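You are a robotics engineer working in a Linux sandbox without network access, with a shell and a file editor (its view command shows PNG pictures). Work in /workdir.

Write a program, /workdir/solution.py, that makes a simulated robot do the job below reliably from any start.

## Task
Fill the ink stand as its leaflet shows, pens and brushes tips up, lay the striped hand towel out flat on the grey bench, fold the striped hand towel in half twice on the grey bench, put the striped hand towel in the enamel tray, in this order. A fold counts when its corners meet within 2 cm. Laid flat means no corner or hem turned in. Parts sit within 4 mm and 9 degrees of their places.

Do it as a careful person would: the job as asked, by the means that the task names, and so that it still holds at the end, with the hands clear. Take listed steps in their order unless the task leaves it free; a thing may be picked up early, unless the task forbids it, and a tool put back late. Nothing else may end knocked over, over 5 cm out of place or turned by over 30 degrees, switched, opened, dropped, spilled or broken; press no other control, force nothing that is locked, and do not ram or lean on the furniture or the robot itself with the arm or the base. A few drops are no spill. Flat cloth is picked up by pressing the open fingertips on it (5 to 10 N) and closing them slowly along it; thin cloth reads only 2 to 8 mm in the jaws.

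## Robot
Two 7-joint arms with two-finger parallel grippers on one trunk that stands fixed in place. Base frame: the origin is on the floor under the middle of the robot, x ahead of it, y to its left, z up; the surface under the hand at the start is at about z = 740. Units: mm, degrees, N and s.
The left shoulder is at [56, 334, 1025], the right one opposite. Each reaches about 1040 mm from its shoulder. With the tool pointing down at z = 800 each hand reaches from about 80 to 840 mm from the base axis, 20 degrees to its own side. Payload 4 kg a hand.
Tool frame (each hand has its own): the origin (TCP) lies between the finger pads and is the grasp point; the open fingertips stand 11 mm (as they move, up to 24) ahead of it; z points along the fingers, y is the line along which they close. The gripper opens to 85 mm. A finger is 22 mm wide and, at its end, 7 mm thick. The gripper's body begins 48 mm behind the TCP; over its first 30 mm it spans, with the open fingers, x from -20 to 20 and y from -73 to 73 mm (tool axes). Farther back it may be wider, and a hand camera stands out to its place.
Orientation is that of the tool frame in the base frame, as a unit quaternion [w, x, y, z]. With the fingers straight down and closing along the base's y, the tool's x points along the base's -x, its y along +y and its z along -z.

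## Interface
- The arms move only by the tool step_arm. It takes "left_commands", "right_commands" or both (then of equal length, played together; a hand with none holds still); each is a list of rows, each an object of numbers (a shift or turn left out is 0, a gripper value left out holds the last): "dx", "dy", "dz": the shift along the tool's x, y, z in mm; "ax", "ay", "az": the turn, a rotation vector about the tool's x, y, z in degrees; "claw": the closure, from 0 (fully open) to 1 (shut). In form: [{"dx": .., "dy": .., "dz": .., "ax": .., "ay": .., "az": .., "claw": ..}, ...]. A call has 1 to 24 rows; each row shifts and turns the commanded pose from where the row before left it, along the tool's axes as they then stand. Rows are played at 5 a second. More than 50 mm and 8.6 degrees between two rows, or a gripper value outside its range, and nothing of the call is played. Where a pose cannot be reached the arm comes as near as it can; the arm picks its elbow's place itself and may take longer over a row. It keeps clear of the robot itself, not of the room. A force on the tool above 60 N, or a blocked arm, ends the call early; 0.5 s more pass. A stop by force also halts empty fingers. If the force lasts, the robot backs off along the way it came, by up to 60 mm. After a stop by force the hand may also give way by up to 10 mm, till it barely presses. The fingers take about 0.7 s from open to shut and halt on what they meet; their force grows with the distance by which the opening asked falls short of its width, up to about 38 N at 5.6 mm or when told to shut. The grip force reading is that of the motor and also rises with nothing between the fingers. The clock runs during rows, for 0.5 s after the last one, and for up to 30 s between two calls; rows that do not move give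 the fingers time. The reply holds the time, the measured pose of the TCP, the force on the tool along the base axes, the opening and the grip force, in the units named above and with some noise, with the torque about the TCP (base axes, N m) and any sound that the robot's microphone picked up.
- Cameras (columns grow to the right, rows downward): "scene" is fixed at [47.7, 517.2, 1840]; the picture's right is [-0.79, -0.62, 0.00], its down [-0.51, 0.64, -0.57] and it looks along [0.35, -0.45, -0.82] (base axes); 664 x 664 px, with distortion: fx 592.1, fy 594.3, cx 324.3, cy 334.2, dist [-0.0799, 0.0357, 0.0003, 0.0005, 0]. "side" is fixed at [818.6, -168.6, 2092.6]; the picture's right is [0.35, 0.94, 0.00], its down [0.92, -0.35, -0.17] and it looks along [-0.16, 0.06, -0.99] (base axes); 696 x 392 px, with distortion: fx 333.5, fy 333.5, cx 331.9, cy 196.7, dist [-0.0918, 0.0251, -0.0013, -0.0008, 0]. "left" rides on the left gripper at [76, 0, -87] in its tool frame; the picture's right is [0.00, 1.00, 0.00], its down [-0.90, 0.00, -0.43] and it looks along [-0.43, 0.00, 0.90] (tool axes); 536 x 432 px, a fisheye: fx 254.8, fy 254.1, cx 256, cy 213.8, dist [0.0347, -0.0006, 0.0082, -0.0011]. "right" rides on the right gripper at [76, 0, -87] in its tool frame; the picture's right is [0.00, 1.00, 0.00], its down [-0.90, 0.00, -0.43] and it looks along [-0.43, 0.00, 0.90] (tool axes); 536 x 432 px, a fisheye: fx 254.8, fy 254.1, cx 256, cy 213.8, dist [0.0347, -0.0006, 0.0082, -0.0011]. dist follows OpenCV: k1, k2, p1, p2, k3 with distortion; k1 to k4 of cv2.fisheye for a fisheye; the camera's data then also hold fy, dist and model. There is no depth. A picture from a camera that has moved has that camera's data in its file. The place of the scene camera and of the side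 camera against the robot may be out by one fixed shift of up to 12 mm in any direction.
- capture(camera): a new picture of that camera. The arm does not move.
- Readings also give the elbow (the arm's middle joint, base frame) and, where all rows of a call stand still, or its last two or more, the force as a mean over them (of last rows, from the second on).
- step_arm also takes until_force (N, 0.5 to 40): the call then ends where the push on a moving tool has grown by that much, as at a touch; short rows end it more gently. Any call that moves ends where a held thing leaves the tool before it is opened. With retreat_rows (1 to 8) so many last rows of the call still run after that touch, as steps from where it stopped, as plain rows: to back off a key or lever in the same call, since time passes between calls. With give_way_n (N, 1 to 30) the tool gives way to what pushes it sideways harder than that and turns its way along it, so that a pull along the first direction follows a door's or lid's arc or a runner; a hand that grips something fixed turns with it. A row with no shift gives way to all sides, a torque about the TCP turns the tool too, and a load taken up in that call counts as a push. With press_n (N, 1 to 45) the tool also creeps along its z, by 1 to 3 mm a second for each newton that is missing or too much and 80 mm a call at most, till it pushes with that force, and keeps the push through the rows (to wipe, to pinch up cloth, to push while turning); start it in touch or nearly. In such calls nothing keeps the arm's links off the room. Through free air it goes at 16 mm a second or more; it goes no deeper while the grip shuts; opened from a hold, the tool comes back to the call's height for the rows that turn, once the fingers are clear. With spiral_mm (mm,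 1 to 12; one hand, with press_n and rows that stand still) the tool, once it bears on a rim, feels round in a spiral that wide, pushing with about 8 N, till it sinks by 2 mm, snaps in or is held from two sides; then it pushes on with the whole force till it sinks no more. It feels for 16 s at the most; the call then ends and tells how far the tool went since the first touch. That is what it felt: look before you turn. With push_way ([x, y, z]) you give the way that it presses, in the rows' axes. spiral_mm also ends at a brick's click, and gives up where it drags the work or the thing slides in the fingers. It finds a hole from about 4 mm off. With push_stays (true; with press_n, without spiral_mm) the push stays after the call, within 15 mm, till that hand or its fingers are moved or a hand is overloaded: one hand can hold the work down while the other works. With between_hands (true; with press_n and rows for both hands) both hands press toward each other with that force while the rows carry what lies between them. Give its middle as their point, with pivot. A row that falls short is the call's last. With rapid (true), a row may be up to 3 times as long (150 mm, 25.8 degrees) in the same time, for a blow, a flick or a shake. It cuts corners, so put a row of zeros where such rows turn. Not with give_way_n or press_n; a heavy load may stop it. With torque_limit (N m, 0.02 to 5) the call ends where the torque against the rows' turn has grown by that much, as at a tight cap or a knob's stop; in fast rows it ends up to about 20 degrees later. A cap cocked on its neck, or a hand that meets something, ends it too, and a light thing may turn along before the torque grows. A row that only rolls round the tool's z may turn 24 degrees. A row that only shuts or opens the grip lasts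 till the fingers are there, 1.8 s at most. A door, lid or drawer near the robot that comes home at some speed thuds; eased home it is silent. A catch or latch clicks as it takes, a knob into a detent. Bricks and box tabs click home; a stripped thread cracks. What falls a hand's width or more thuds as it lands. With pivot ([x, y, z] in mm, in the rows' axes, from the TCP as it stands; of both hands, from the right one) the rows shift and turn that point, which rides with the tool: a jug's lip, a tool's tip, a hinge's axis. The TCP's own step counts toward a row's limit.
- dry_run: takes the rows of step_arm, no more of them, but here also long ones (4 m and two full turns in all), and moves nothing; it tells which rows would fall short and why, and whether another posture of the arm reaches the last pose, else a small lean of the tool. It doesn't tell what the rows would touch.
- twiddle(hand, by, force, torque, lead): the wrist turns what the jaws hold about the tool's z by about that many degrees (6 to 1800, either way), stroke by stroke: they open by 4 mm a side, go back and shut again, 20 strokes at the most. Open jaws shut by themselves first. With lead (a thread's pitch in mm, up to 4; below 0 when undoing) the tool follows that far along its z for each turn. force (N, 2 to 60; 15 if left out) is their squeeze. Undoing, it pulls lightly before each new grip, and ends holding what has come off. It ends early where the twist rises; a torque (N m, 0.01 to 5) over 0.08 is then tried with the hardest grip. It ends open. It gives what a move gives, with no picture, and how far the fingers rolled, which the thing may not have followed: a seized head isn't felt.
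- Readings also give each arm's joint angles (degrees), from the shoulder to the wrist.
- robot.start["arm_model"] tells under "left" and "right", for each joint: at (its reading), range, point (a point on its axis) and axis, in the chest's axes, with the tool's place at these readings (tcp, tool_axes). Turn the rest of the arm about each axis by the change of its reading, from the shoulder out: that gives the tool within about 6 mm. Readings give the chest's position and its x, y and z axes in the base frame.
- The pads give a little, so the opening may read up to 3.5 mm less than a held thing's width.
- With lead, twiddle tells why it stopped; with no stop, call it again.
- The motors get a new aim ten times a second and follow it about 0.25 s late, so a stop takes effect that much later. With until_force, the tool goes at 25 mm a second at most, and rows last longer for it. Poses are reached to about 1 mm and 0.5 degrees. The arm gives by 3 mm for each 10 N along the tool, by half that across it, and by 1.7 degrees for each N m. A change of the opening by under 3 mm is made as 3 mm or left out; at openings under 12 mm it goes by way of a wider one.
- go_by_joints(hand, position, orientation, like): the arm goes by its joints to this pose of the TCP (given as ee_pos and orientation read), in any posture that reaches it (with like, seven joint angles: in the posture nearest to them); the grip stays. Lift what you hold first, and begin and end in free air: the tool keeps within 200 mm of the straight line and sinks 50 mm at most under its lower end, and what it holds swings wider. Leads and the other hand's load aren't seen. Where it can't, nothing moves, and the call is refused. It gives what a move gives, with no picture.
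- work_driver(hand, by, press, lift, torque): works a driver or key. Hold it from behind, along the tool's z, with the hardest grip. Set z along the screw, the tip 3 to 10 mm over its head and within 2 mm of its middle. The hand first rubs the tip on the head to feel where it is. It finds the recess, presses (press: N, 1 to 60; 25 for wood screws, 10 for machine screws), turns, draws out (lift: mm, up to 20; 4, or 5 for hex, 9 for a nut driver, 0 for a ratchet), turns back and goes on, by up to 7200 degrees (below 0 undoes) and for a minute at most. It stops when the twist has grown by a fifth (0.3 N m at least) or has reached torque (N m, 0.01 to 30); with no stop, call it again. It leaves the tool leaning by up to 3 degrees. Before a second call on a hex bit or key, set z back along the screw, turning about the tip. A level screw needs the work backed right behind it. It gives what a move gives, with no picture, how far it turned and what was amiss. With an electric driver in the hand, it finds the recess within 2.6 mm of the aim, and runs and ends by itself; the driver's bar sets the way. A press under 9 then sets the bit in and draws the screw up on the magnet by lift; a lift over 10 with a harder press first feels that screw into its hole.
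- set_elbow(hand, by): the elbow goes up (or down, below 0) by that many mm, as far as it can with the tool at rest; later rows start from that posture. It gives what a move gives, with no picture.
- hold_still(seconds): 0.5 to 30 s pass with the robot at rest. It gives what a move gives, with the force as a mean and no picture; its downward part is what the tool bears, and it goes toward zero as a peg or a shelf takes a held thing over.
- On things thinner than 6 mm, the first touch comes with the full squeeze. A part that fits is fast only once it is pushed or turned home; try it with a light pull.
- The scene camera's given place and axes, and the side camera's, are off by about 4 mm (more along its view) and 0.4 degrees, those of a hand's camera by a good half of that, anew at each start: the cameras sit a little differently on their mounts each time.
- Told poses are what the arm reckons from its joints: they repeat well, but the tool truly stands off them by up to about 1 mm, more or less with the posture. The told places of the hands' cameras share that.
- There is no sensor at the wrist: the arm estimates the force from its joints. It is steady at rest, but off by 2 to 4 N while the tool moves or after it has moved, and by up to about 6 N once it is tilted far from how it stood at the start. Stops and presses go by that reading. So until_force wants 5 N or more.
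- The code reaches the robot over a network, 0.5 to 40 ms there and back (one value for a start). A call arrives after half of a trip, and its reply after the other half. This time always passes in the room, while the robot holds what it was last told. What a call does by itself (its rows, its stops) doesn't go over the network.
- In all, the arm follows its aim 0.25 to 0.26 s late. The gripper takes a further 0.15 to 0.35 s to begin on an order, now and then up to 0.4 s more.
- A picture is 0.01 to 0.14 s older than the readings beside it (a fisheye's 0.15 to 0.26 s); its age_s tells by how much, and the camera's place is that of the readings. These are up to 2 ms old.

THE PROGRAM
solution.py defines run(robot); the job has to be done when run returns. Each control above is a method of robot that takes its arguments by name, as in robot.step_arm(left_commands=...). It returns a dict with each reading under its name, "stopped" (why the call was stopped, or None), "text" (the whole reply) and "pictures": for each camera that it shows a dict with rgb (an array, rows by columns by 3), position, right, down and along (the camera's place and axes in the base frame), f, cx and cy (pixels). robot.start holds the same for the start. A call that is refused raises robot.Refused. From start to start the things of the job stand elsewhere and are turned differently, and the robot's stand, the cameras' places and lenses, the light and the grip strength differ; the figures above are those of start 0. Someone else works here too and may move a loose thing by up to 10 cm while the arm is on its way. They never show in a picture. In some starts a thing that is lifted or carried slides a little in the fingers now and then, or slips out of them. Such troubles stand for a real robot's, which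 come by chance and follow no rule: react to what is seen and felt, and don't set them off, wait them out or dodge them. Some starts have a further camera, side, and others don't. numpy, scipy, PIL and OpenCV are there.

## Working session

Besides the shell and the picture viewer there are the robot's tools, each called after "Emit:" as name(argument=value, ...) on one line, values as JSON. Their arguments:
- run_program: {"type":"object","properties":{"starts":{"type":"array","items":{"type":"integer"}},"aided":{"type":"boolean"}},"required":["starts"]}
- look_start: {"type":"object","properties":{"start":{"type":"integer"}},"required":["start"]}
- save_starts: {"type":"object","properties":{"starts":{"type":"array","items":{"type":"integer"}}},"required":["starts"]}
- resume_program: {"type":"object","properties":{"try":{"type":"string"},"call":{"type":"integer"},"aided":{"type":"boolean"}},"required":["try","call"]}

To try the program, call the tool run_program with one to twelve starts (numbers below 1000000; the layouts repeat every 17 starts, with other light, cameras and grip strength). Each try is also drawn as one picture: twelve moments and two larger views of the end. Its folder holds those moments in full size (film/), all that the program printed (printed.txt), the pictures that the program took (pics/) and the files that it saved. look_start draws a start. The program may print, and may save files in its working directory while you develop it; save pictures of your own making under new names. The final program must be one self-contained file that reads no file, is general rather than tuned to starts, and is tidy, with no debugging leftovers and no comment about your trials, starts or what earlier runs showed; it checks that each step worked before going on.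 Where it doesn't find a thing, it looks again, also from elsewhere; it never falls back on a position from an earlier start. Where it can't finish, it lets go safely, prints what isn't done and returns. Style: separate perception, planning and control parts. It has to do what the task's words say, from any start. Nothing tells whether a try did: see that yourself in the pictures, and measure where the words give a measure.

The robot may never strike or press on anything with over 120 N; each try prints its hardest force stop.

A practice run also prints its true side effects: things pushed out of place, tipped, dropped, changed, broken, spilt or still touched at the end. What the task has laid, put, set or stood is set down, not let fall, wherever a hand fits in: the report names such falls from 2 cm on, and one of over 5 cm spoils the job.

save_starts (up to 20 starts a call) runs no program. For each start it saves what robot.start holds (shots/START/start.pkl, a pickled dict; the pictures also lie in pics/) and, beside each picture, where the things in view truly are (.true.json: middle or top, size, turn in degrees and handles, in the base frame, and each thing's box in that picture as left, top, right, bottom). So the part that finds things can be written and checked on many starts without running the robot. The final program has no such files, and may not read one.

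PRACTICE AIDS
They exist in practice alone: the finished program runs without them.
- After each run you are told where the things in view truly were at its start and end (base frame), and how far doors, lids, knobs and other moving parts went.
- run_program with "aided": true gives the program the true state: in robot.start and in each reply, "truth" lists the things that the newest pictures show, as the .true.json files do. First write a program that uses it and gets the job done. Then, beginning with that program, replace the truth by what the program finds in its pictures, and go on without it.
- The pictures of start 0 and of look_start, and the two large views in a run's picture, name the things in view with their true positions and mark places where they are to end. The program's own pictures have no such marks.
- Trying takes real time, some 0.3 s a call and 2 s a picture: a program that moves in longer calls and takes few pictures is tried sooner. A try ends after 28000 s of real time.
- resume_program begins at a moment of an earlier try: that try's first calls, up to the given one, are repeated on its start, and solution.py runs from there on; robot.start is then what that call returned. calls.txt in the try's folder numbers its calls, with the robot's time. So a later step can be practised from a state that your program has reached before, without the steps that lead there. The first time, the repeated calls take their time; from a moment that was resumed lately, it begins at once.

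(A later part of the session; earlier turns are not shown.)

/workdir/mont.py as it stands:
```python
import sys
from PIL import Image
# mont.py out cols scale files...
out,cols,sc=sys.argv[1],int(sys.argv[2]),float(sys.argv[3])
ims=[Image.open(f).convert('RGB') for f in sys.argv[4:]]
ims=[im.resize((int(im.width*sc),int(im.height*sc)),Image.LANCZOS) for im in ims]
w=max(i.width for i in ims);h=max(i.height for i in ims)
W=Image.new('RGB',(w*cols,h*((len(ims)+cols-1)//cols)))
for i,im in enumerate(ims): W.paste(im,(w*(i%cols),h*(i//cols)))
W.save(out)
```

Emit:
run_program(starts=[11,28,45,12,29,46,15,32], aided=true)

```text
start 11: the program ran to its end; ended at 147 s after 69 calls; force stops 0; side effects: studio towel on the floor; picture: runs/022_start11/film.png
truly, at the start (base frame, mm): ink stand middle [573.0, -140.0, 753.0], turned -103.0 degrees; black ink bottle middle [708.0, 122.0, 767.0], turned 176.0 degrees; red ink bottle middle [535.0, 140.0, 776.0], turned -122.0 degrees; blue ink bottle middle [587.0, 68.0, 767.0], turned 63.0 degrees; rinsing pot middle [325.0, 352.0, 766.0], turned -106.0 degrees; green dip pen middle [350.0, 214.0, 764.0], turned 0.0 degrees; orange dip pen middle [264.0, 214.0, 764.0], turned 0.0 degrees; purple ink brush middle [393.0, 214.0, 764.0], turned 0.0 degrees; yellow ink brush middle [307.0, 214.0, 764.0], turned 0.0 degrees; striped hand towel middle [353.0, -84.0, 760.0], its own corners [[292.0, -169.0, 742.0], [297.0, -38.0, 741.0], [370.0, -78.0, 821.0], [424.0, -144.0, 741.0]], 26% lying open; grey bench top [586.0, -116.0, 740.0], turned -90.0 degrees; towel tray top [357.0, -412.0, 744.0], turned -80.0 degrees; pen board middle [396.0, 214.0, 749.0], turned -90.0 degrees; enamel tray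 middle [357.0, -412.0, 752.0], turned -80.0 degrees; ink stand leaflet middle [799.0, -137.0, 873.0], turned -101.0 degrees
truly, at the end (base frame, mm): ink stand middle [573.0, -140.0, 753.0], turned -103.0 degrees; black ink bottle middle [708.0, 122.0, 767.0], turned 176.0 degrees; red ink bottle middle [535.0, 140.0, 776.0], turned -122.0 degrees; blue ink bottle middle [587.0, 68.0, 767.0], turned 63.0 degrees; rinsing pot middle [325.0, 352.0, 766.0], turned -106.0 degrees; green dip pen middle [350.0, 214.0, 764.0], turned 0.0 degrees; orange dip pen middle [264.0, 214.0, 764.0], turned 0.0 degrees; purple ink brush middle [393.0, 214.0, 764.0], turned 0.0 degrees; yellow ink brush middle [307.0, 214.0, 764.0], turned 0.0 degrees; striped hand towel middle [224.0, -9.0, 38.0], its own corners [[218.0, -6.0, 47.0], [139.0, 120.0, 69.0], [336.0, 53.0, 11.0], [201.0, -156.0, 16.0]], 35% lying open; grey bench top [586.0, -116.0, 740.0], turned -90.0 degrees; towel tray top [357.0, -412.0, 744.0], turned -80.0 degrees; pen board middle [396.0, 214.0, 749.0], turned -90.0 degrees; enamel tray middle [357.0, -412.0, 752.0], turned -80.0 degrees

start 28: the program ran to its end; ended at 273 s after 116 calls; force stops 0; side effects: studio towel is still touched; picture: runs/022_start28/film.png
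truly, at the start (base frame, mm): ink stand middle [573.0, -140.0, 753.0], turned -103.0 degrees; black ink bottle middle [708.0, 122.0, 767.0], turned 176.0 degrees; red ink bottle middle [535.0, 140.0, 776.0], turned -122.0 degrees; blue ink bottle middle [587.0, 68.0, 767.0], turned 63.0 degrees; rinsing pot middle [325.0, 352.0, 766.0], turned -106.0 degrees; green dip pen middle [350.0, 214.0, 764.0], turned 0.0 degrees; orange dip pen middle [264.0, 214.0, 764.0], turned 0.0 degrees; purple ink brush middle [393.0, 214.0, 764.0], turned 0.0 degrees; yellow ink brush middle [307.0, 214.0, 764.0], turned 0.0 degrees; striped hand towel middle [353.0, -84.0, 760.0], its own corners [[292.0, -169.0, 742.0], [297.0, -38.0, 741.0], [370.0, -78.0, 821.0], [424.0, -144.0, 741.0]], 26% lying open; grey bench top [586.0, -116.0, 740.0], turned -90.0 degrees; towel tray top [357.0, -412.0, 744.0], turned -80.0 degrees; ink stand leaflet middle [799.0, -137.0, 873.0], turned -101.0 degrees; pen board middle [396.0, 214.0, 749.0], turned -90.0 degrees
truly, at the end (base frame, mm): ink stand middle [573.0, -140.0, 753.0], turned -103.0 degrees; black ink bottle middle [708.0, 122.0, 767.0], turned 176.0 degrees; red ink bottle middle [535.0, 140.0, 776.0], turned -122.0 degrees; blue ink bottle middle [587.0, 68.0, 767.0], turned 63.0 degrees; rinsing pot middle [325.0, 352.0, 766.0], turned -106.0 degrees; green dip pen middle [350.0, 214.0, 764.0], turned 0.0 degrees; orange dip pen middle [264.0, 214.0, 764.0], turned 0.0 degrees; purple ink brush middle [393.0, 214.0, 764.0], turned 0.0 degrees; yellow ink brush middle [307.0, 214.0, 764.0], turned 0.0 degrees; striped hand towel middle [328.0, -99.0, 742.0], its own corners [[228.0, -272.0, 743.0], [228.0, 77.0, 740.0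], [449.0, 84.0, 741.0], [452.0, -272.0, 741.0]], 91% lying open; grey bench top [586.0, -116.0, 740.0], turned -90.0 degrees; towel tray top [357.0, -412.0, 744.0], turned -80.0 degrees; enamel tray middle [357.0, -412.0, 752.0], turned -80.0 degrees; pen board middle [396.0, 214.0, 749.0], turned -90.0 degrees

start 45: the program ran to its end; ended at 271 s after 127 calls; force stops 0; side effects: studio towel is still touched; picture: runs/022_start45/film.png
truly, at the start (base frame, mm): ink stand middle [573.0, -140.0, 753.0], turned -103.0 degrees; black ink bottle middle [708.0, 122.0, 767.0], turned 176.0 degrees; red ink bottle middle [535.0, 140.0, 776.0], turned -122.0 degrees; blue ink bottle middle [587.0, 68.0, 767.0], turned 63.0 degrees; rinsing pot middle [325.0, 352.0, 766.0], turned -106.0 degrees; green dip pen middle [350.0, 214.0, 764.0], turned 0.0 degrees; orange dip pen middle [264.0, 214.0, 764.0], turned 0.0 degrees; purple ink brush middle [393.0, 214.0, 764.0], turned 0.0 degrees; yellow ink brush middle [307.0, 214.0, 764.0], turned 0.0 degrees; striped hand towel middle [353.0, -84.0, 760.0], its own corners [[292.0, -169.0, 742.0], [297.0, -38.0, 741.0], [370.0, -78.0, 821.0], [424.0, -144.0, 741.0]], 26% lying open; grey bench top [586.0, -116.0, 740.0], turned -90.0 degrees; towel tray top [357.0, -412.0, 744.0], turned -80.0 degrees; pen board middle [396.0, 214.0, 749.0], turned -90.0 degrees; ink stand leaflet middle [799.0, -137.0, 873.0], turned -101.0 degrees
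truly, at the end (base frame, mm): ink stand middle [573.0, -140.0, 753.0], turned -103.0 degrees; black ink bottle middle [708.0, 122.0, 767.0], turned 176.0 degrees; red ink bottle middle [535.0, 140.0, 776.0], turned -122.0 degrees; blue ink bottle middle [587.0, 68.0, 767.0], turned 63.0 degrees; rinsing pot middle [325.0, 352.0, 766.0], turned -106.0 degrees; green dip pen middle [350.0, 214.0, 764.0], turned 0.0 degrees; orange dip pen middle [264.0, 214.0, 764.0], turned 0.0 degrees; purple ink brush middle [393.0, 214.0, 764.0], turned 0.0 degrees; yellow ink brush middle [307.0, 214.0, 764.0], turned 0.0 degrees; striped hand towel middle [347.0, -219.0, 760.0], its own corners [[390.0, -181.0, 763.0], [396.0, -93.0, 741.0], [247.0, -123.0, 754.0], [365.0, -373.0, 808.0]], 34% lying open; grey bench top [586.0, -116.0, 740.0], turned -90.0 degrees; towel tray top [357.0, -412.0, 744.0], turned -80.0 degrees; enamel tray middle [357.0, -412.0, 752.0], turned -80.0 degrees; pen board middle [396.0, 214.0, 749.0], turned -90.0 degrees

start 12: the program ran to its end; ended at 270 s after 130 calls; force stops 0; side effects: studio towel is still touched; picture: runs/022_start12/film.png
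truly, at the start (base frame, mm): ink stand middle [623.0, -165.0, 753.0], turned -69.0 degrees; black ink bottle middle [591.0, 140.0, 776.0], turned 116.0 degrees; red ink bottle middle [540.0, 236.0, 776.0], turned -74.0 degrees; blue ink bottle middle [592.0, -7.0, 767.0], turned -11.0 degrees; rinsing pot middle [654.0, 29.0, 766.0], turned 82.0 degrees; green dip pen middle [400.0, 164.0, 764.0], turned 0.0 degrees; orange dip pen middle [314.0, 164.0, 764.0], turned 0.0 degrees; purple ink brush middle [443.0, 164.0, 764.0], turned 0.0 degrees; yellow ink brush middle [357.0, 164.0, 764.0], turned 0.0 degrees; striped hand towel middle [462.0, -104.0, 760.0], its own corners [[391.0, -171.0, 741.0], [400.0, -34.0, 741.0], [478.0, -16.0, 762.0], [503.0, -235.0, 742.0]], 33% lying open; grey bench top [636.0, -166.0, 740.0], turned -90.0 degrees; towel tray top [419.0, -461.0, 744.0], turned -103.0 degrees; pen board middle [446.0, 164.0, 749.0], turned -90.0 degrees; enamel tray middle [419.0, -461.0, 752.0], turned -103.0 degrees; ink stand leaflet middle [844.0, -142.0, 873.0], turned -94.0 degrees
truly, at the end (base frame, mm): ink stand middle [623.0, -165.0, 753.0], turned -69.0 degrees; black ink bottle middle [591.0, 140.0, 776.0], turned 116.0 degrees; red ink bottle middle [540.0, 236.0, 776.0], turned -74.0 degrees; blue ink bottle middle [592.0, -7.0, 767.0], turned -11.0 degrees; rinsing pot middle [654.0, 29.0, 766.0], turned 82.0 degrees; green dip pen middle [400.0, 164.0, 764.0], turned 0.0 degrees; orange dip pen middle [314.0, 164.0, 764.0], turned 0.0 degrees; purple ink brush middle [443.0, 164.0, 764.0], turned 0.0 degrees; yellow ink brush middle [357.0, 164.0, 764.0], turned 0.0 degrees; striped hand towel middle [418.0, -220.0, 757.0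], its own corners [[386.0, -409.0, 787.0], [398.0, -92.0, 741.0], [393.0, -69.0, 745.0], [349.0, -230.0, 741.0]], 45% lying open; grey bench top [636.0, -166.0, 740.0], turned -90.0 degrees; towel tray top [419.0, -461.0, 744.0], turned -103.0 degrees; enamel tray middle [419.0, -461.0, 752.0], turned -103.0 degrees; pen board middle [446.0, 164.0, 749.0], turned -90.0 degrees

start 29: the program ran to its end; ended at 180 s after 107 calls; force stops 0; side effects: studio towel on the floor; picture: runs/022_start29/film.png
truly, at the start (base frame, mm): ink stand middle [623.0, -165.0, 753.0], turned -69.0 degrees; black ink bottle middle [591.0, 140.0, 776.0], turned 116.0 degrees; red ink bottle middle [540.0, 236.0, 776.0], turned -74.0 degrees; blue ink bottle middle [592.0, -7.0, 767.0], turned -11.0 degrees; rinsing pot middle [654.0, 29.0, 766.0], turned 82.0 degrees; green dip pen middle [400.0, 164.0, 764.0], turned 0.0 degrees; orange dip pen middle [314.0, 164.0, 764.0], turned 0.0 degrees; purple ink brush middle [443.0, 164.0, 764.0], turned 0.0 degrees; yellow ink brush middle [357.0, 164.0, 764.0], turned 0.0 degrees; striped hand towel middle [462.0, -104.0, 760.0], its own corners [[391.0, -171.0, 741.0], [400.0, -34.0, 741.0], [478.0, -16.0, 762.0], [504.0, -235.0, 742.0]], 33% lying open; grey bench top [636.0, -166.0, 740.0], turned -90.0 degrees; towel tray top [420.0, -460.0, 744.0], turned -103.0 degrees; pen board middle [446.0, 164.0, 749.0], turned -90.0 degrees
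truly, at the end (base frame, mm): ink stand middle [623.0, -165.0, 753.0], turned -69.0 degrees; black ink bottle middle [591.0, 140.0, 776.0], turned 116.0 degrees; red ink bottle middle [540.0, 236.0, 776.0], turned -74.0 degrees; blue ink bottle middle [592.0, -7.0, 767.0], turned -11.0 degrees; rinsing pot middle [654.0, 29.0, 766.0], turned 82.0 degrees; green dip pen middle [400.0, 164.0, 764.0], turned 0.0 degrees; orange dip pen middle [314.0, 164.0, 764.0], turned 0.0 degrees; purple ink brush middle [443.0, 164.0, 764.0], turned 0.0 degrees; yellow ink brush middle [357.0, 164.0, 764.0], turned 0.0 degrees; striped hand towel middle [269.0, -107.0, 18.0], its own corners [[303.0, -34.0, 1.0], [187.0, -227.0, 31.0], [376.0, -148.0, 1.0], [232.0, -64.0, 53.0]], 27% lying open; grey bench top [636.0, -166.0, 740.0], turned -90.0 degrees; towel tray top [420.0, -460.0, 744.0], turned -103.0 degrees; pen board middle [446.0, 164.0, 749.0], turned -90.0 degrees; enamel tray middle [420.0, -460.0, 752.0], turned -103.0 degrees

start 46: the program ran to its end; ended at 222 s after 125 calls; force stops 0; side effects: studio towel on the floor; picture: runs/022_start46/film.png
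truly, at the start (base frame, mm): ink stand middle [623.0, -165.0, 753.0], turned -69.0 degrees; black ink bottle middle [591.0, 140.0, 776.0], turned 116.0 degrees; red ink bottle middle [540.0, 236.0, 776.0], turned -74.0 degrees; blue ink bottle middle [592.0, -7.0, 767.0], turned -11.0 degrees; rinsing pot middle [654.0, 29.0, 766.0], turned 82.0 degrees; green dip pen middle [400.0, 164.0, 764.0], turned 0.0 degrees; orange dip pen middle [314.0, 164.0, 764.0], turned 0.0 degrees; purple ink brush middle [443.0, 164.0, 764.0], turned 0.0 degrees; yellow ink brush middle [357.0, 164.0, 764.0], turned 0.0 degrees; striped hand towel middle [462.0, -104.0, 760.0], its own corners [[391.0, -171.0, 741.0], [400.0, -34.0, 741.0], [478.0, -16.0, 762.0], [503.0, -235.0, 742.0]], 33% lying open; grey bench top [636.0, -166.0, 740.0], turned -90.0 degrees; towel tray top [419.0, -461.0, 744.0], turned -103.0 degrees; pen board middle [446.0, 164.0, 749.0], turned -90.0 degrees; ink stand leaflet middle [844.0, -142.0, 873.0], turned -94.0 degrees; enamel tray middle [419.0, -461.0, 752.0], turned -103.0 degrees
truly, at the end (base frame, mm): ink stand middle [623.0, -165.0, 753.0], turned -69.0 degrees; black ink bottle middle [591.0, 140.0, 776.0], turned 116.0 degrees; red ink bottle middle [540.0, 236.0, 776.0], turned -74.0 degrees; blue ink bottle middle [592.0, -7.0, 767.0], turned -11.0 degrees; rinsing pot middle [654.0, 29.0, 766.0], turned 82.0 degrees; green dip pen middle [400.0, 164.0, 764.0], turned 0.0 degrees; orange dip pen middle [314.0, 164.0, 764.0], turned 0.0 degrees; purple ink brush middle [443.0, 164.0, 764.0], turned 0.0 degrees; yellow ink brush middle [357.0, 164.0, 764.0], turned 0.0 degrees; striped hand towel middle [252.0, -123.0, 22.0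], its own corners [[307.0, -92.0, 1.0], [158.0, -231.0, 1.0], [333.0, -228.0, 6.0], [209.0, -102.0, 19.0]], 30% lying open; grey bench top [636.0, -166.0, 740.0], turned -90.0 degrees; towel tray top [419.0, -461.0, 744.0], turned -103.0 degrees; pen board middle [446.0, 164.0, 749.0], turned -90.0 degrees; enamel tray middle [419.0, -461.0, 752.0], turned -103.0 degrees

start 15: the program ran to its end; ended at 271 s after 122 calls; force stops 0; side effects: studio towel is still touched; picture: runs/022_start15/film.png
truly, at the start (base frame, mm): ink stand middle [677.0, -92.0, 753.0], turned -103.0 degrees; black ink bottle middle [648.0, 216.0, 776.0], turned -166.0 degrees; red ink bottle middle [654.0, 301.0, 776.0], turned 132.0 degrees; blue ink bottle middle [670.0, 128.0, 767.0], turned 129.0 degrees; rinsing pot middle [595.0, 82.0, 766.0], turned 118.0 degrees; green dip pen middle [452.0, 270.0, 764.0], turned -1.0 degrees; orange dip pen middle [366.0, 270.0, 764.0], turned -1.0 degrees; purple ink brush middle [495.0, 269.0, 764.0], turned -1.0 degrees; yellow ink brush middle [409.0, 270.0, 764.0], turned -1.0 degrees; striped hand towel middle [549.0, -81.0, 761.0], its own corners [[499.0, -171.0, 743.0], [492.0, -28.0, 741.0], [521.0, -72.0, 787.0], [620.0, -167.0, 778.0]], 26% lying open; grey bench top [686.0, -66.0, 740.0], turned -90.0 degrees; towel tray top [484.0, -349.0, 744.0], turned -89.0 degrees; pen board middle [498.0, 269.0, 749.0], turned -91.0 degrees; enamel tray middle [484.0, -349.0, 752.0], turned -89.0 degrees
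truly, at the end (base frame, mm): ink stand middle [677.0, -92.0, 753.0], turned -103.0 degrees; black ink bottle middle [648.0, 216.0, 776.0], turned -166.0 degrees; red ink bottle middle [654.0, 301.0, 776.0], turned 132.0 degrees; blue ink bottle middle [670.0, 128.0, 767.0], turned 129.0 degrees; rinsing pot middle [595.0, 82.0, 766.0], turned 118.0 degrees; green dip pen middle [452.0, 270.0, 764.0], turned -1.0 degrees; orange dip pen middle [366.0, 270.0, 764.0], turned -1.0 degrees; purple ink brush middle [495.0, 269.0, 764.0], turned -1.0 degrees; yellow ink brush middle [409.0, 270.0, 764.0], turned -1.0 degrees; striped hand towel middle [363.0, -45.0, 743.0], its own corners [[482.0, -224.0, 741.0], [492.0, 128.0, 741.0], [269.0, 139.0, 753.0], [270.0, -222.0, 753.0]], 89% lying open; grey bench top [686.0, -66.0, 740.0], turned -90.0 degrees; towel tray top [484.0, -349.0, 744.0], turned -89.0 degrees; enamel tray middle [484.0, -349.0, 752.0], turned -89.0 degrees; pen board middle [498.0, 269.0, 749.0], turned -91.0 degrees

start 32: the program ran to its end; ended at 272 s after 122 calls; force stops 0; side effects: none; picture: runs/022_start32/film.png
truly, at the start (base frame, mm): ink stand middle [677.0, -92.0, 753.0], turned -103.0 degrees; black ink bottle middle [648.0, 216.0, 776.0], turned -166.0 degrees; red ink bottle middle [654.0, 301.0, 776.0], turned 132.0 degrees; blue ink bottle middle [670.0, 128.0, 767.0], turned 129.0 degrees; rinsing pot middle [595.0, 82.0, 766.0], turned 118.0 degrees; green dip pen middle [452.0, 270.0, 764.0], turned -1.0 degrees; orange dip pen middle [366.0, 270.0, 764.0], turned -1.0 degrees; purple ink brush middle [495.0, 269.0, 764.0], turned -1.0 degrees; yellow ink brush middle [409.0, 270.0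, 764.0], turned -1.0 degrees; striped hand towel middle [549.0, -81.0, 761.0], its own corners [[499.0, -171.0, 743.0], [492.0, -28.0, 741.0], [521.0, -72.0, 787.0], [620.0, -167.0, 778.0]], 26% lying open; grey bench top [686.0, -66.0, 740.0], turned -90.0 degrees; towel tray top [484.0, -349.0, 744.0], turned -89.0 degrees; pen board middle [498.0, 269.0, 749.0], turned -91.0 degrees; enamel tray middle [484.0, -349.0, 752.0], turned -89.0 degrees
truly, at the end (base frame, mm): ink stand middle [677.0, -92.0, 753.0], turned -103.0 degrees; black ink bottle middle [648.0, 216.0, 776.0], turned -166.0 degrees; red ink bottle middle [654.0, 301.0, 776.0], turned 132.0 degrees; blue ink bottle middle [670.0, 128.0, 767.0], turned 129.0 degrees; rinsing pot middle [611.0, 81.0, 766.0], turned 127.0 degrees; green dip pen middle [452.0, 270.0, 764.0], turned -1.0 degrees; orange dip pen middle [366.0, 270.0, 764.0], turned -1.0 degrees; purple ink brush middle [495.0, 269.0, 764.0], turned -1.0 degrees; yellow ink brush middle [409.0, 270.0, 764.0], turned -1.0 degrees; striped hand towel middle [423.0, -35.0, 741.0], its own corners [[548.0, -213.0, 741.0], [557.0, 137.0, 741.0], [299.0, 144.0, 742.0], [291.0, -208.0, 741.0]], 100% lying open; grey bench top [686.0, -66.0, 740.0], turned -90.0 degrees; towel tray top [484.0, -349.0, 744.0], turned -89.0 degrees; pen board middle [498.0, 269.0, 749.0], turned -91.0 degrees; enamel tray middle [484.0, -349.0, 752.0], turned -89.0 degrees
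```

```bash
cd /workdir; for s in 11 28 45 12 29 46 15 32; do echo "=== $s"; grep '^\*' runs/022_start$s/log.txt | grep -E 'stretched|laid|opened|released|lifted|FLAT|CRASH|UNFIN' | cut -c1-170; done
```

```text
=== 11
* #54 t120 stretched 350.6 | open 0.19 top 302 z [206 295  83 194]
* #55 t125 laid 0 15.0 [0, 26] [-26  49 -51 138  43  42  26] | open 0.42 top 30 z [ 5 25  1  1]
* #56 t127 opened | open 0.35 top -644 z [-693 -671 -729 -724]
* #57 t128 released | open 0.35 top -644 z [-693 -671 -729 -724]
* #62 t137 lifted | open 0.35 top -644 z [-693 -671 -729 -724]
* CRASH Traceback (most recent call last):
=== 28
* #42 t96 stretched 324.0 | open 0.11 top 299 z [252 272  75  72]
* #43 t101 laid 0 30.0 [0, 28] [ -8  41 -30 138  19  33  51] | open 0.85 top 28 z [-15  -2   1   1]
* #44 t103 opened | open 0.75 top 5 z [-76 -78   1   1]
* #45 t104 released | open 0.74 top 5 z [-77 -78   1   1]
* #50 t114 lifted | open 0.99 top 5 z [4 1 1 1]
* #57 t124 IS FLAT | open 0.99 top 5 z [4 1 1 1]
* #68 t153 stretched 345.2 | open 0.08 top 300 z [270 272  74  78]
* #70 t164 laid 1 30.0 [0, 28] [-14  43 -35 138  25  35  46] | open 0.84 top 27 z [ 5 -4  1  1]
* #71 t166 opened | open 0.73 top 5 z [-79 -78   1   1]
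* #72 t167 released | open 0.74 top 5 z [-80 -79   1   1]
* #77 t177 lifted | open 1.0 top 5 z [3 1 1 1]
* #84 t187 IS FLAT | open 1.0 top 5 z [3 1 1 1]
* #94 t220 stretched 350.3 | open 0.08 top 301 z [273 272  74  79]
* #96 t230 laid 1 15.0 [0, 24] [-18  42 -41 139  34  35  36] | open 0.85 top 29 z [ 2 -1  1  1]
* #97 t232 opened | open 0.81 top 5 z [-63 -63   1   1]
* #98 t233 released | open 0.79 top 5 z [-63 -63   1   1]
* #103 t242 lifted | open 1.0 top 6 z [4 1 1 1]
* #110 t253 IS FLAT | open 1.0 top 6 z [4 1 1 1]
=== 45
* #76 t167 stretched 372.8 | open 0.17 top 301 z [210 270 119 186]
* #94 t200 stretched 424.4 | open 0.24 top 299 z [  1 272  83  25]
=== 12
* #38 t81 stretched 408.9 | open 0.29 top 301 z [260 278 157 268]
* #55 t119 stretched 419.5 | open 0.3 top 317 z [273 288 171 269]
* #72 t153 stretched 395.6 | open 0.3 top 312 z [263 253 190 269]
* #89 t185 stretched 423.5 | open 0.27 top 305 z [267 258 144 269]
* #107 t223 stretched 387.7 | open 0.33 top 323 z [186 288 210 269]
=== 29
* #38 t83 stretched 410.6 | open 0.23 top 300 z [145 274 140 269]
* #55 t115 stretched 327.8 | open 0.2 top 306 z [153 156 274 268]
* #57 t125 laid 1 30.0 [0, 18] [-24  38 -38 139  38  33  42] | open 0.37 top 38 z [ 3  1  1 -3]
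* #58 t127 opened | open 0.27 top -677 z [-739 -709 -739 -687]
* #59 t128 released | open 0.27 top -677 z [-739 -708 -739 -687]
* #64 t138 lifted | open 0.27 top -677 z [-739 -709 -739 -687]
* UNFINISHED the towel is not laid out flat
=== 46
* #38 t87 stretched 402.5 | open 0.33 top 333 z [237 272 197 267]
* #55 t120 stretched 402.6 | open 0.2 top 299 z [133 273 118 268]
* #73 t157 stretched 323.2 | open 0.18 top 307 z [158 137 276 269]
* #75 t167 laid 1 15.0 [0, 16] [-24  39 -41 139  41  33  37] | open 0.39 top 42 z [2 2 2 0]
* #76 t169 opened | open 0.3 top -655 z [-739 -739 -734 -721]
* #77 t170 released | open 0.3 top -655 z [-739 -739 -734 -721]
* #82 t180 lifted | open 0.3 top -655 z [-739 -739 -734 -721]
* UNFINISHED the towel is not laid out flat
=== 15
* #52 t110 stretched 417.4 | open 0.18 top 304 z [262 142 268 124]
* #70 t148 stretched 325.5 | open 0.1 top 301 z [262 272  77  99]
* #71 t154 laid 0 15.0 [0, 0] [  4  33 -33 139  57  21   1] | open 0.83 top 29 z [-16  -2   1   1]
* #72 t156 opened | open 0.8 top 4 z [-62 -62   1   1]
* #73 t157 released | open 0.78 top 4 z [-62 -62   1   1]
* #78 t166 lifted | open 1.0 top 6 z [1 2 1 1]
* #85 t176 IS FLAT | open 1.0 top 6 z [1 2 1 1]
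* #95 t203 stretched 336.4 | open 0.07 top 301 z [275 272  75  78]
* #96 t208 laid 0 30.0 [0, 4] [  0  34 -36 138  48  23  10] | open 0.84 top 29 z [ 1 -2  1  1]
* #97 t210 opened | open 0.73 top 5 z [-79 -78   1   1]
* #98 t212 released | open 0.72 top 5 z [-80 -78   1   1]
* #103 t221 lifted | open 1.0 top 6 z [2 2 1 1]
* #110 t232 IS FLAT | open 1.0 top 6 z [2 2 1 1]
* #120 t261 stretched 334.3 | open 0.06 top 299 z [ 61  58 284 284]
* #122 t271 laid 1 30.0 [0, 4] [  1  34 -34 138  46  22  12] | open 0.89 top 29 z [ 1  1 13 13]
=== 32
* #39 t90 stretched 312.4 | open 0.11 top 301 z [298 273  75 102]
* #40 t95 laid 0 30.0 [0, 2] [  9  32 -30 139  49  19   6] | open 0.82 top 30 z [24 -3  1  1]
* #41 t97 opened | open 0.67 top 6 z [-95 -79   1   1]
* #42 t98 released | open 0.68 top 6 z [-95 -80   1   1]
* #47 t108 lifted | open 1.0 top 6 z [1 1 1 1]
* #54 t118 IS FLAT | open 1.0 top 6 z [1 1 1 1]
* #71 t151 IS FLAT | open 0.99 top 12 z [1 1 1 1]
* #81 t180 stretched 333.3 | open 0.07 top 300 z [275 272  74  76]
* #83 t190 laid 1 30.0 [0, 4] [  3  33 -34 138  45  22  12] | open 0.85 top 29 z [ 4 -2  1  1]
* #84 t192 opened | open 0.74 top 5 z [-79 -78   1   1]
* #85 t193 released | open 0.73 top 5 z [-79 -78   1   1]
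* #90 t203 lifted | open 1.0 top 5 z [1 1 1 1]
* #97 t213 IS FLAT | open 1.0 top 5 z [1 1 1 1]
* #106 t241 stretched 334.7 | open 0.07 top 300 z [ 78  77 270 268]
* #108 t250 laid 1 15.0 [0, 0] [ 10  30 -26 140  49  17   8] | open 0.8 top 30 z [1 1 1 2]
* #109 t252 opened | open 0.72 top 5 z [  1   1 -79 -80]
* #110 t253 released | open 0.72 top 5 z [  1   1 -78 -80]
* #115 t262 lifted | open 1.0 top 5 z [1 1 2 1]
* #122 t272 IS FLAT | open 1.0 top 5 z [1 1 2 1]
```

```bash
cd /workdir
for s in 12 29 46 11; do echo "=== $s"; grep '^\*' runs/022_start$s/log.txt | grep -E 'inspect|took|drawn|stretched' | cut -c1-190 | head -22; done; python3 mont.py v/a.png 4 0.9 $(ls runs/022_start12/i*.jpg | head -6) $(ls runs/022_start29/i*.jpg | head -3) $(ls runs/022_start46/i*.jpg | head -4) $(ls runs/022_start11/i*.jpg | head -3)
```

```text
=== 12
* #16 t25 inspect right area 0.35 S0.91 h5 f76 c3:6 S0.90 h5 f50 c0:21 | open 0.33 top 57 z [ 1  1 22  2]
* #21 t39 took {'right': (2.4, (76.0, -1.0))} r->c3:19 | open 0.32 top 57 z [ 1  1 23  1]
* #23 t48 drawn | open 0.42 top 78 z [ 1  3  1 44]
* #29 t55 inspect left area 0.43 C0.98 h7 f78 c1:1 | open 0.42 top 78 z [ 1  3  1 44]
* #35 t74 took {'left': (2.4, (78.0, 1.0))} l->c1:21 | open 0.39 top 78 z [ 1  1  1 44]
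* #38 t81 stretched 408.9 | open 0.29 top 301 z [260 278 157 268]
* #47 t95 inspect left area 0.38 C0.77 h22 f78 FALSE | open 0.35 top 53 z [ 6  1  1 20]
* #52 t113 took {'left': (2.0, None)} l->c1:2 | open 0.33 top 53 z [ 6  6  1 20]
* #55 t119 stretched 419.5 | open 0.3 top 317 z [273 288 171 269]
* #64 t134 inspect left area 0.39 C0.95 h18 f78 FALSE S0.88 h10 f52 FALSE | open 0.36 top 53 z [ 3  1  1 22]
* #69 t146 took {'left': (1.6, None)} l->c1:6 | open 0.35 top 53 z [ 3  6  1 22]
* #72 t153 stretched 395.6 | open 0.3 top 312 z [263 253 190 269]
* #81 t167 inspect left area 0.37 C0.95 h17 f70 FALSE S0.43 h40 f44 c3:23 | open 0.34 top 51 z [13  1  1 20]
* #86 t178 took {'left': (1.6, None)} l->c1:16 | open 0.34 top 51 z [17  2  1 20]
* #89 t185 stretched 423.5 | open 0.27 top 305 z [267 258 144 269]
* #98 t198 inspect left area 0.36 S0.79 h13 f46 FALSE C0.47 h13 f26 c1:16 | open 0.33 top 53 z [ 4  2  1 22]
* #104 t216 took {'left': (2.8, None)} l->c1:2 | open 0.32 top 53 z [ 6 13  1 21]
* #107 t223 stretched 387.7 | open 0.33 top 323 z [186 288 210 269]
* #120 t244 inspect right area 0.54 S0.99 h3 f78 c0:5 S0.86 h13 f78 FALSE | open 0.5 top 44 z [1 1 1 9]
* #125 t257 took {'right': (2.0, (78.0, 1.0))} r->c0:16 | open 0.48 top 44 z [ 1  1  1 10]
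* #127 t266 drawn | open 0.45 top 81 z [47  1  5  1]
=== 29
* #16 t27 inspect right area 0.34 S0.93 h0 f76 c3:2 S0.84 h5 f50 c0:16 | open 0.33 top 57 z [ 1  1 22  2]
* #21 t39 took {'right': (2.6, (76.0, -1.0))} r->c3:23 | open 0.32 top 57 z [ 1  1 23  1]
* #23 t48 drawn | open 0.41 top 78 z [ 5  1 17 43]
* #29 t56 inspect left area 0.38 C0.91 h0 f76 c1:3 C0.56 h33 f74 FALSE | open 0.41 top 78 z [ 5  1 17 44]
* #35 t76 took {'left': (2.6, (76.0, 1.0))} l->c1:18 | open 0.4 top 78 z [ 1  1  9 44]
* #38 t83 stretched 410.6 | open 0.23 top 300 z [145 274 140 269]
* #47 t97 inspect left area 0.50 C1.00 h0 f56 c2:1 S0.97 h3 f78 c0:0 C0.91 h16 f68 FALSE C0.70 h2 f72 FALSE | open 0.48 top 49 z [ 1  1  4 18]
* #52 t109 took {'left': (2.6, (56.0, 1.0))} l->c2:18 | open 0.45 top 49 z [ 1  1  1 18]
* #55 t115 stretched 327.8 | open 0.2 top 306 z [153 156 274 268]
* #71 t148 inspect right area 0.10 | open 0.27 top -677 z [-739 -709 -739 -687]
* #77 t153 inspect right area 0.10 | open 0.27 top -677 z [-739 -709 -739 -687]
* #83 t159 inspect right area 0.10 | open 0.27 top -677 z [-739 -709 -739 -687]
* #89 t164 inspect right area 0.10 | open 0.27 top -677 z [-739 -709 -739 -687]
* #95 t170 inspect right area 0.10 | open 0.27 top -677 z [-739 -709 -739 -687]
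* #101 t175 inspect right area 0.10 | open 0.27 top -677 z [-739 -709 -739 -687]
* #107 t180 inspect right area 0.10 | open 0.27 top -677 z [-739 -709 -739 -687]
=== 46
* #16 t26 inspect right area 0.34 S0.92 h0 f74 c3:2 S0.89 h3 f48 c0:15 | open 0.33 top 57 z [ 1  1 22  2]
* #22 t44 took {'right': (2.4, (74.0, -1.0))} r->c3:22 | open 0.32 top 57 z [ 1  1 24  1]
* #24 t53 drawn | open 0.44 top 77 z [ 1  1  1 42]
* #30 t60 inspect left area 0.44 C0.95 h0 f78 c1:5 C0.74 h19 f34 FALSE C0.57 h22 f78 FALSE | open 0.44 top 77 z [ 1  1  1 42]
* #35 t80 took {'left': (2.4, (78.0, 1.0))} l->c1:19 | open 0.42 top 78 z [ 1  1  1 42]
* #38 t87 stretched 402.5 | open 0.33 top 333 z [237 272 197 267]
* #47 t100 inspect left area 0.54 S0.93 h13 f78 c0:3 C0.75 h21 f78 FALSE | open 0.5 top 50 z [ 1  1  1 19]
* #52 t112 took {'left': (2.4, None)} l->c1:18 | open 0.49 top 50 z [ 1  1  1 19]
* #55 t120 stretched 402.6 | open 0.2 top 299 z [133 273 118 268]
* #64 t133 inspect left area 0.54 C1.00 h0 f78 c2:3 S0.97 h0 f78 c0:3 | open 0.51 top 51 z [ 1  1  1 20]
* #70 t150 took {'left': (2.4, (78.0, 1.0))} l->c2:23 | open 0.48 top 51 z [ 1  1  1 20]
* #73 t157 stretched 323.2 | open 0.18 top 307 z [158 137 276 269]
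* #89 t191 inspect right area 0.10 | open 0.3 top -655 z [-739 -739 -734 -721]
* #95 t195 inspect right area 0.10 | open 0.3 top -655 z [-739 -739 -734 -721]
* #101 t201 inspect right area 0.10 | open 0.3 top -655 z [-739 -739 -734 -721]
* #107 t206 inspect right area 0.10 | open 0.3 top -655 z [-739 -739 -734 -721]
* #113 t212 inspect right area 0.10 | open 0.3 top -655 z [-739 -739 -734 -721]
* #119 t216 inspect right area 0.10 | open 0.3 top -655 z [-739 -739 -734 -721]
* #125 t222 inspect right area 0.10 | open 0.3 top -655 z [-739 -739 -734 -721]
=== 11
* #16 t26 inspect right area 0.28 S0.83 h5 f26 c0:4 C0.63 h15 f36 FALSE C0.41 h16 f26 FALSE | open 0.26 top 81 z [ 2  1 81  1]
* #21 t39 took {'right': (0.0, (26.0, 1.0))} r->c0:47 | open 0.27 top 56 z [ 2  1 56  1]
* #29 t50 inspect right area 0.29 S0.95 h0 f34 c0:5 C0.43 h3 f46 FALSE | open 0.28 top 55 z [ 2  1 55  1]
* #36 t74 took {'right': (2.1, (34.0, 1.0))} r->c0:44 | open 0.27 top 52 z [ 2  1 52  1]
* #38 t83 drawn | open 0.35 top 69 z [ 1  5  1 23]
* #44 t90 inspect left area 0.32 S0.59 h8 f26 c0:3 S0.44 h5 f18 FALSE | open 0.35 top 69 z [ 1  5  1 23]
* #51 t113 took {'left': (2.9, None)} l->c1:11 | open 0.36 top 69 z [ 1 23  1 24]
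* #54 t120 stretched 350.6 | open 0.19 top 302 z [206 295  83 194]
```

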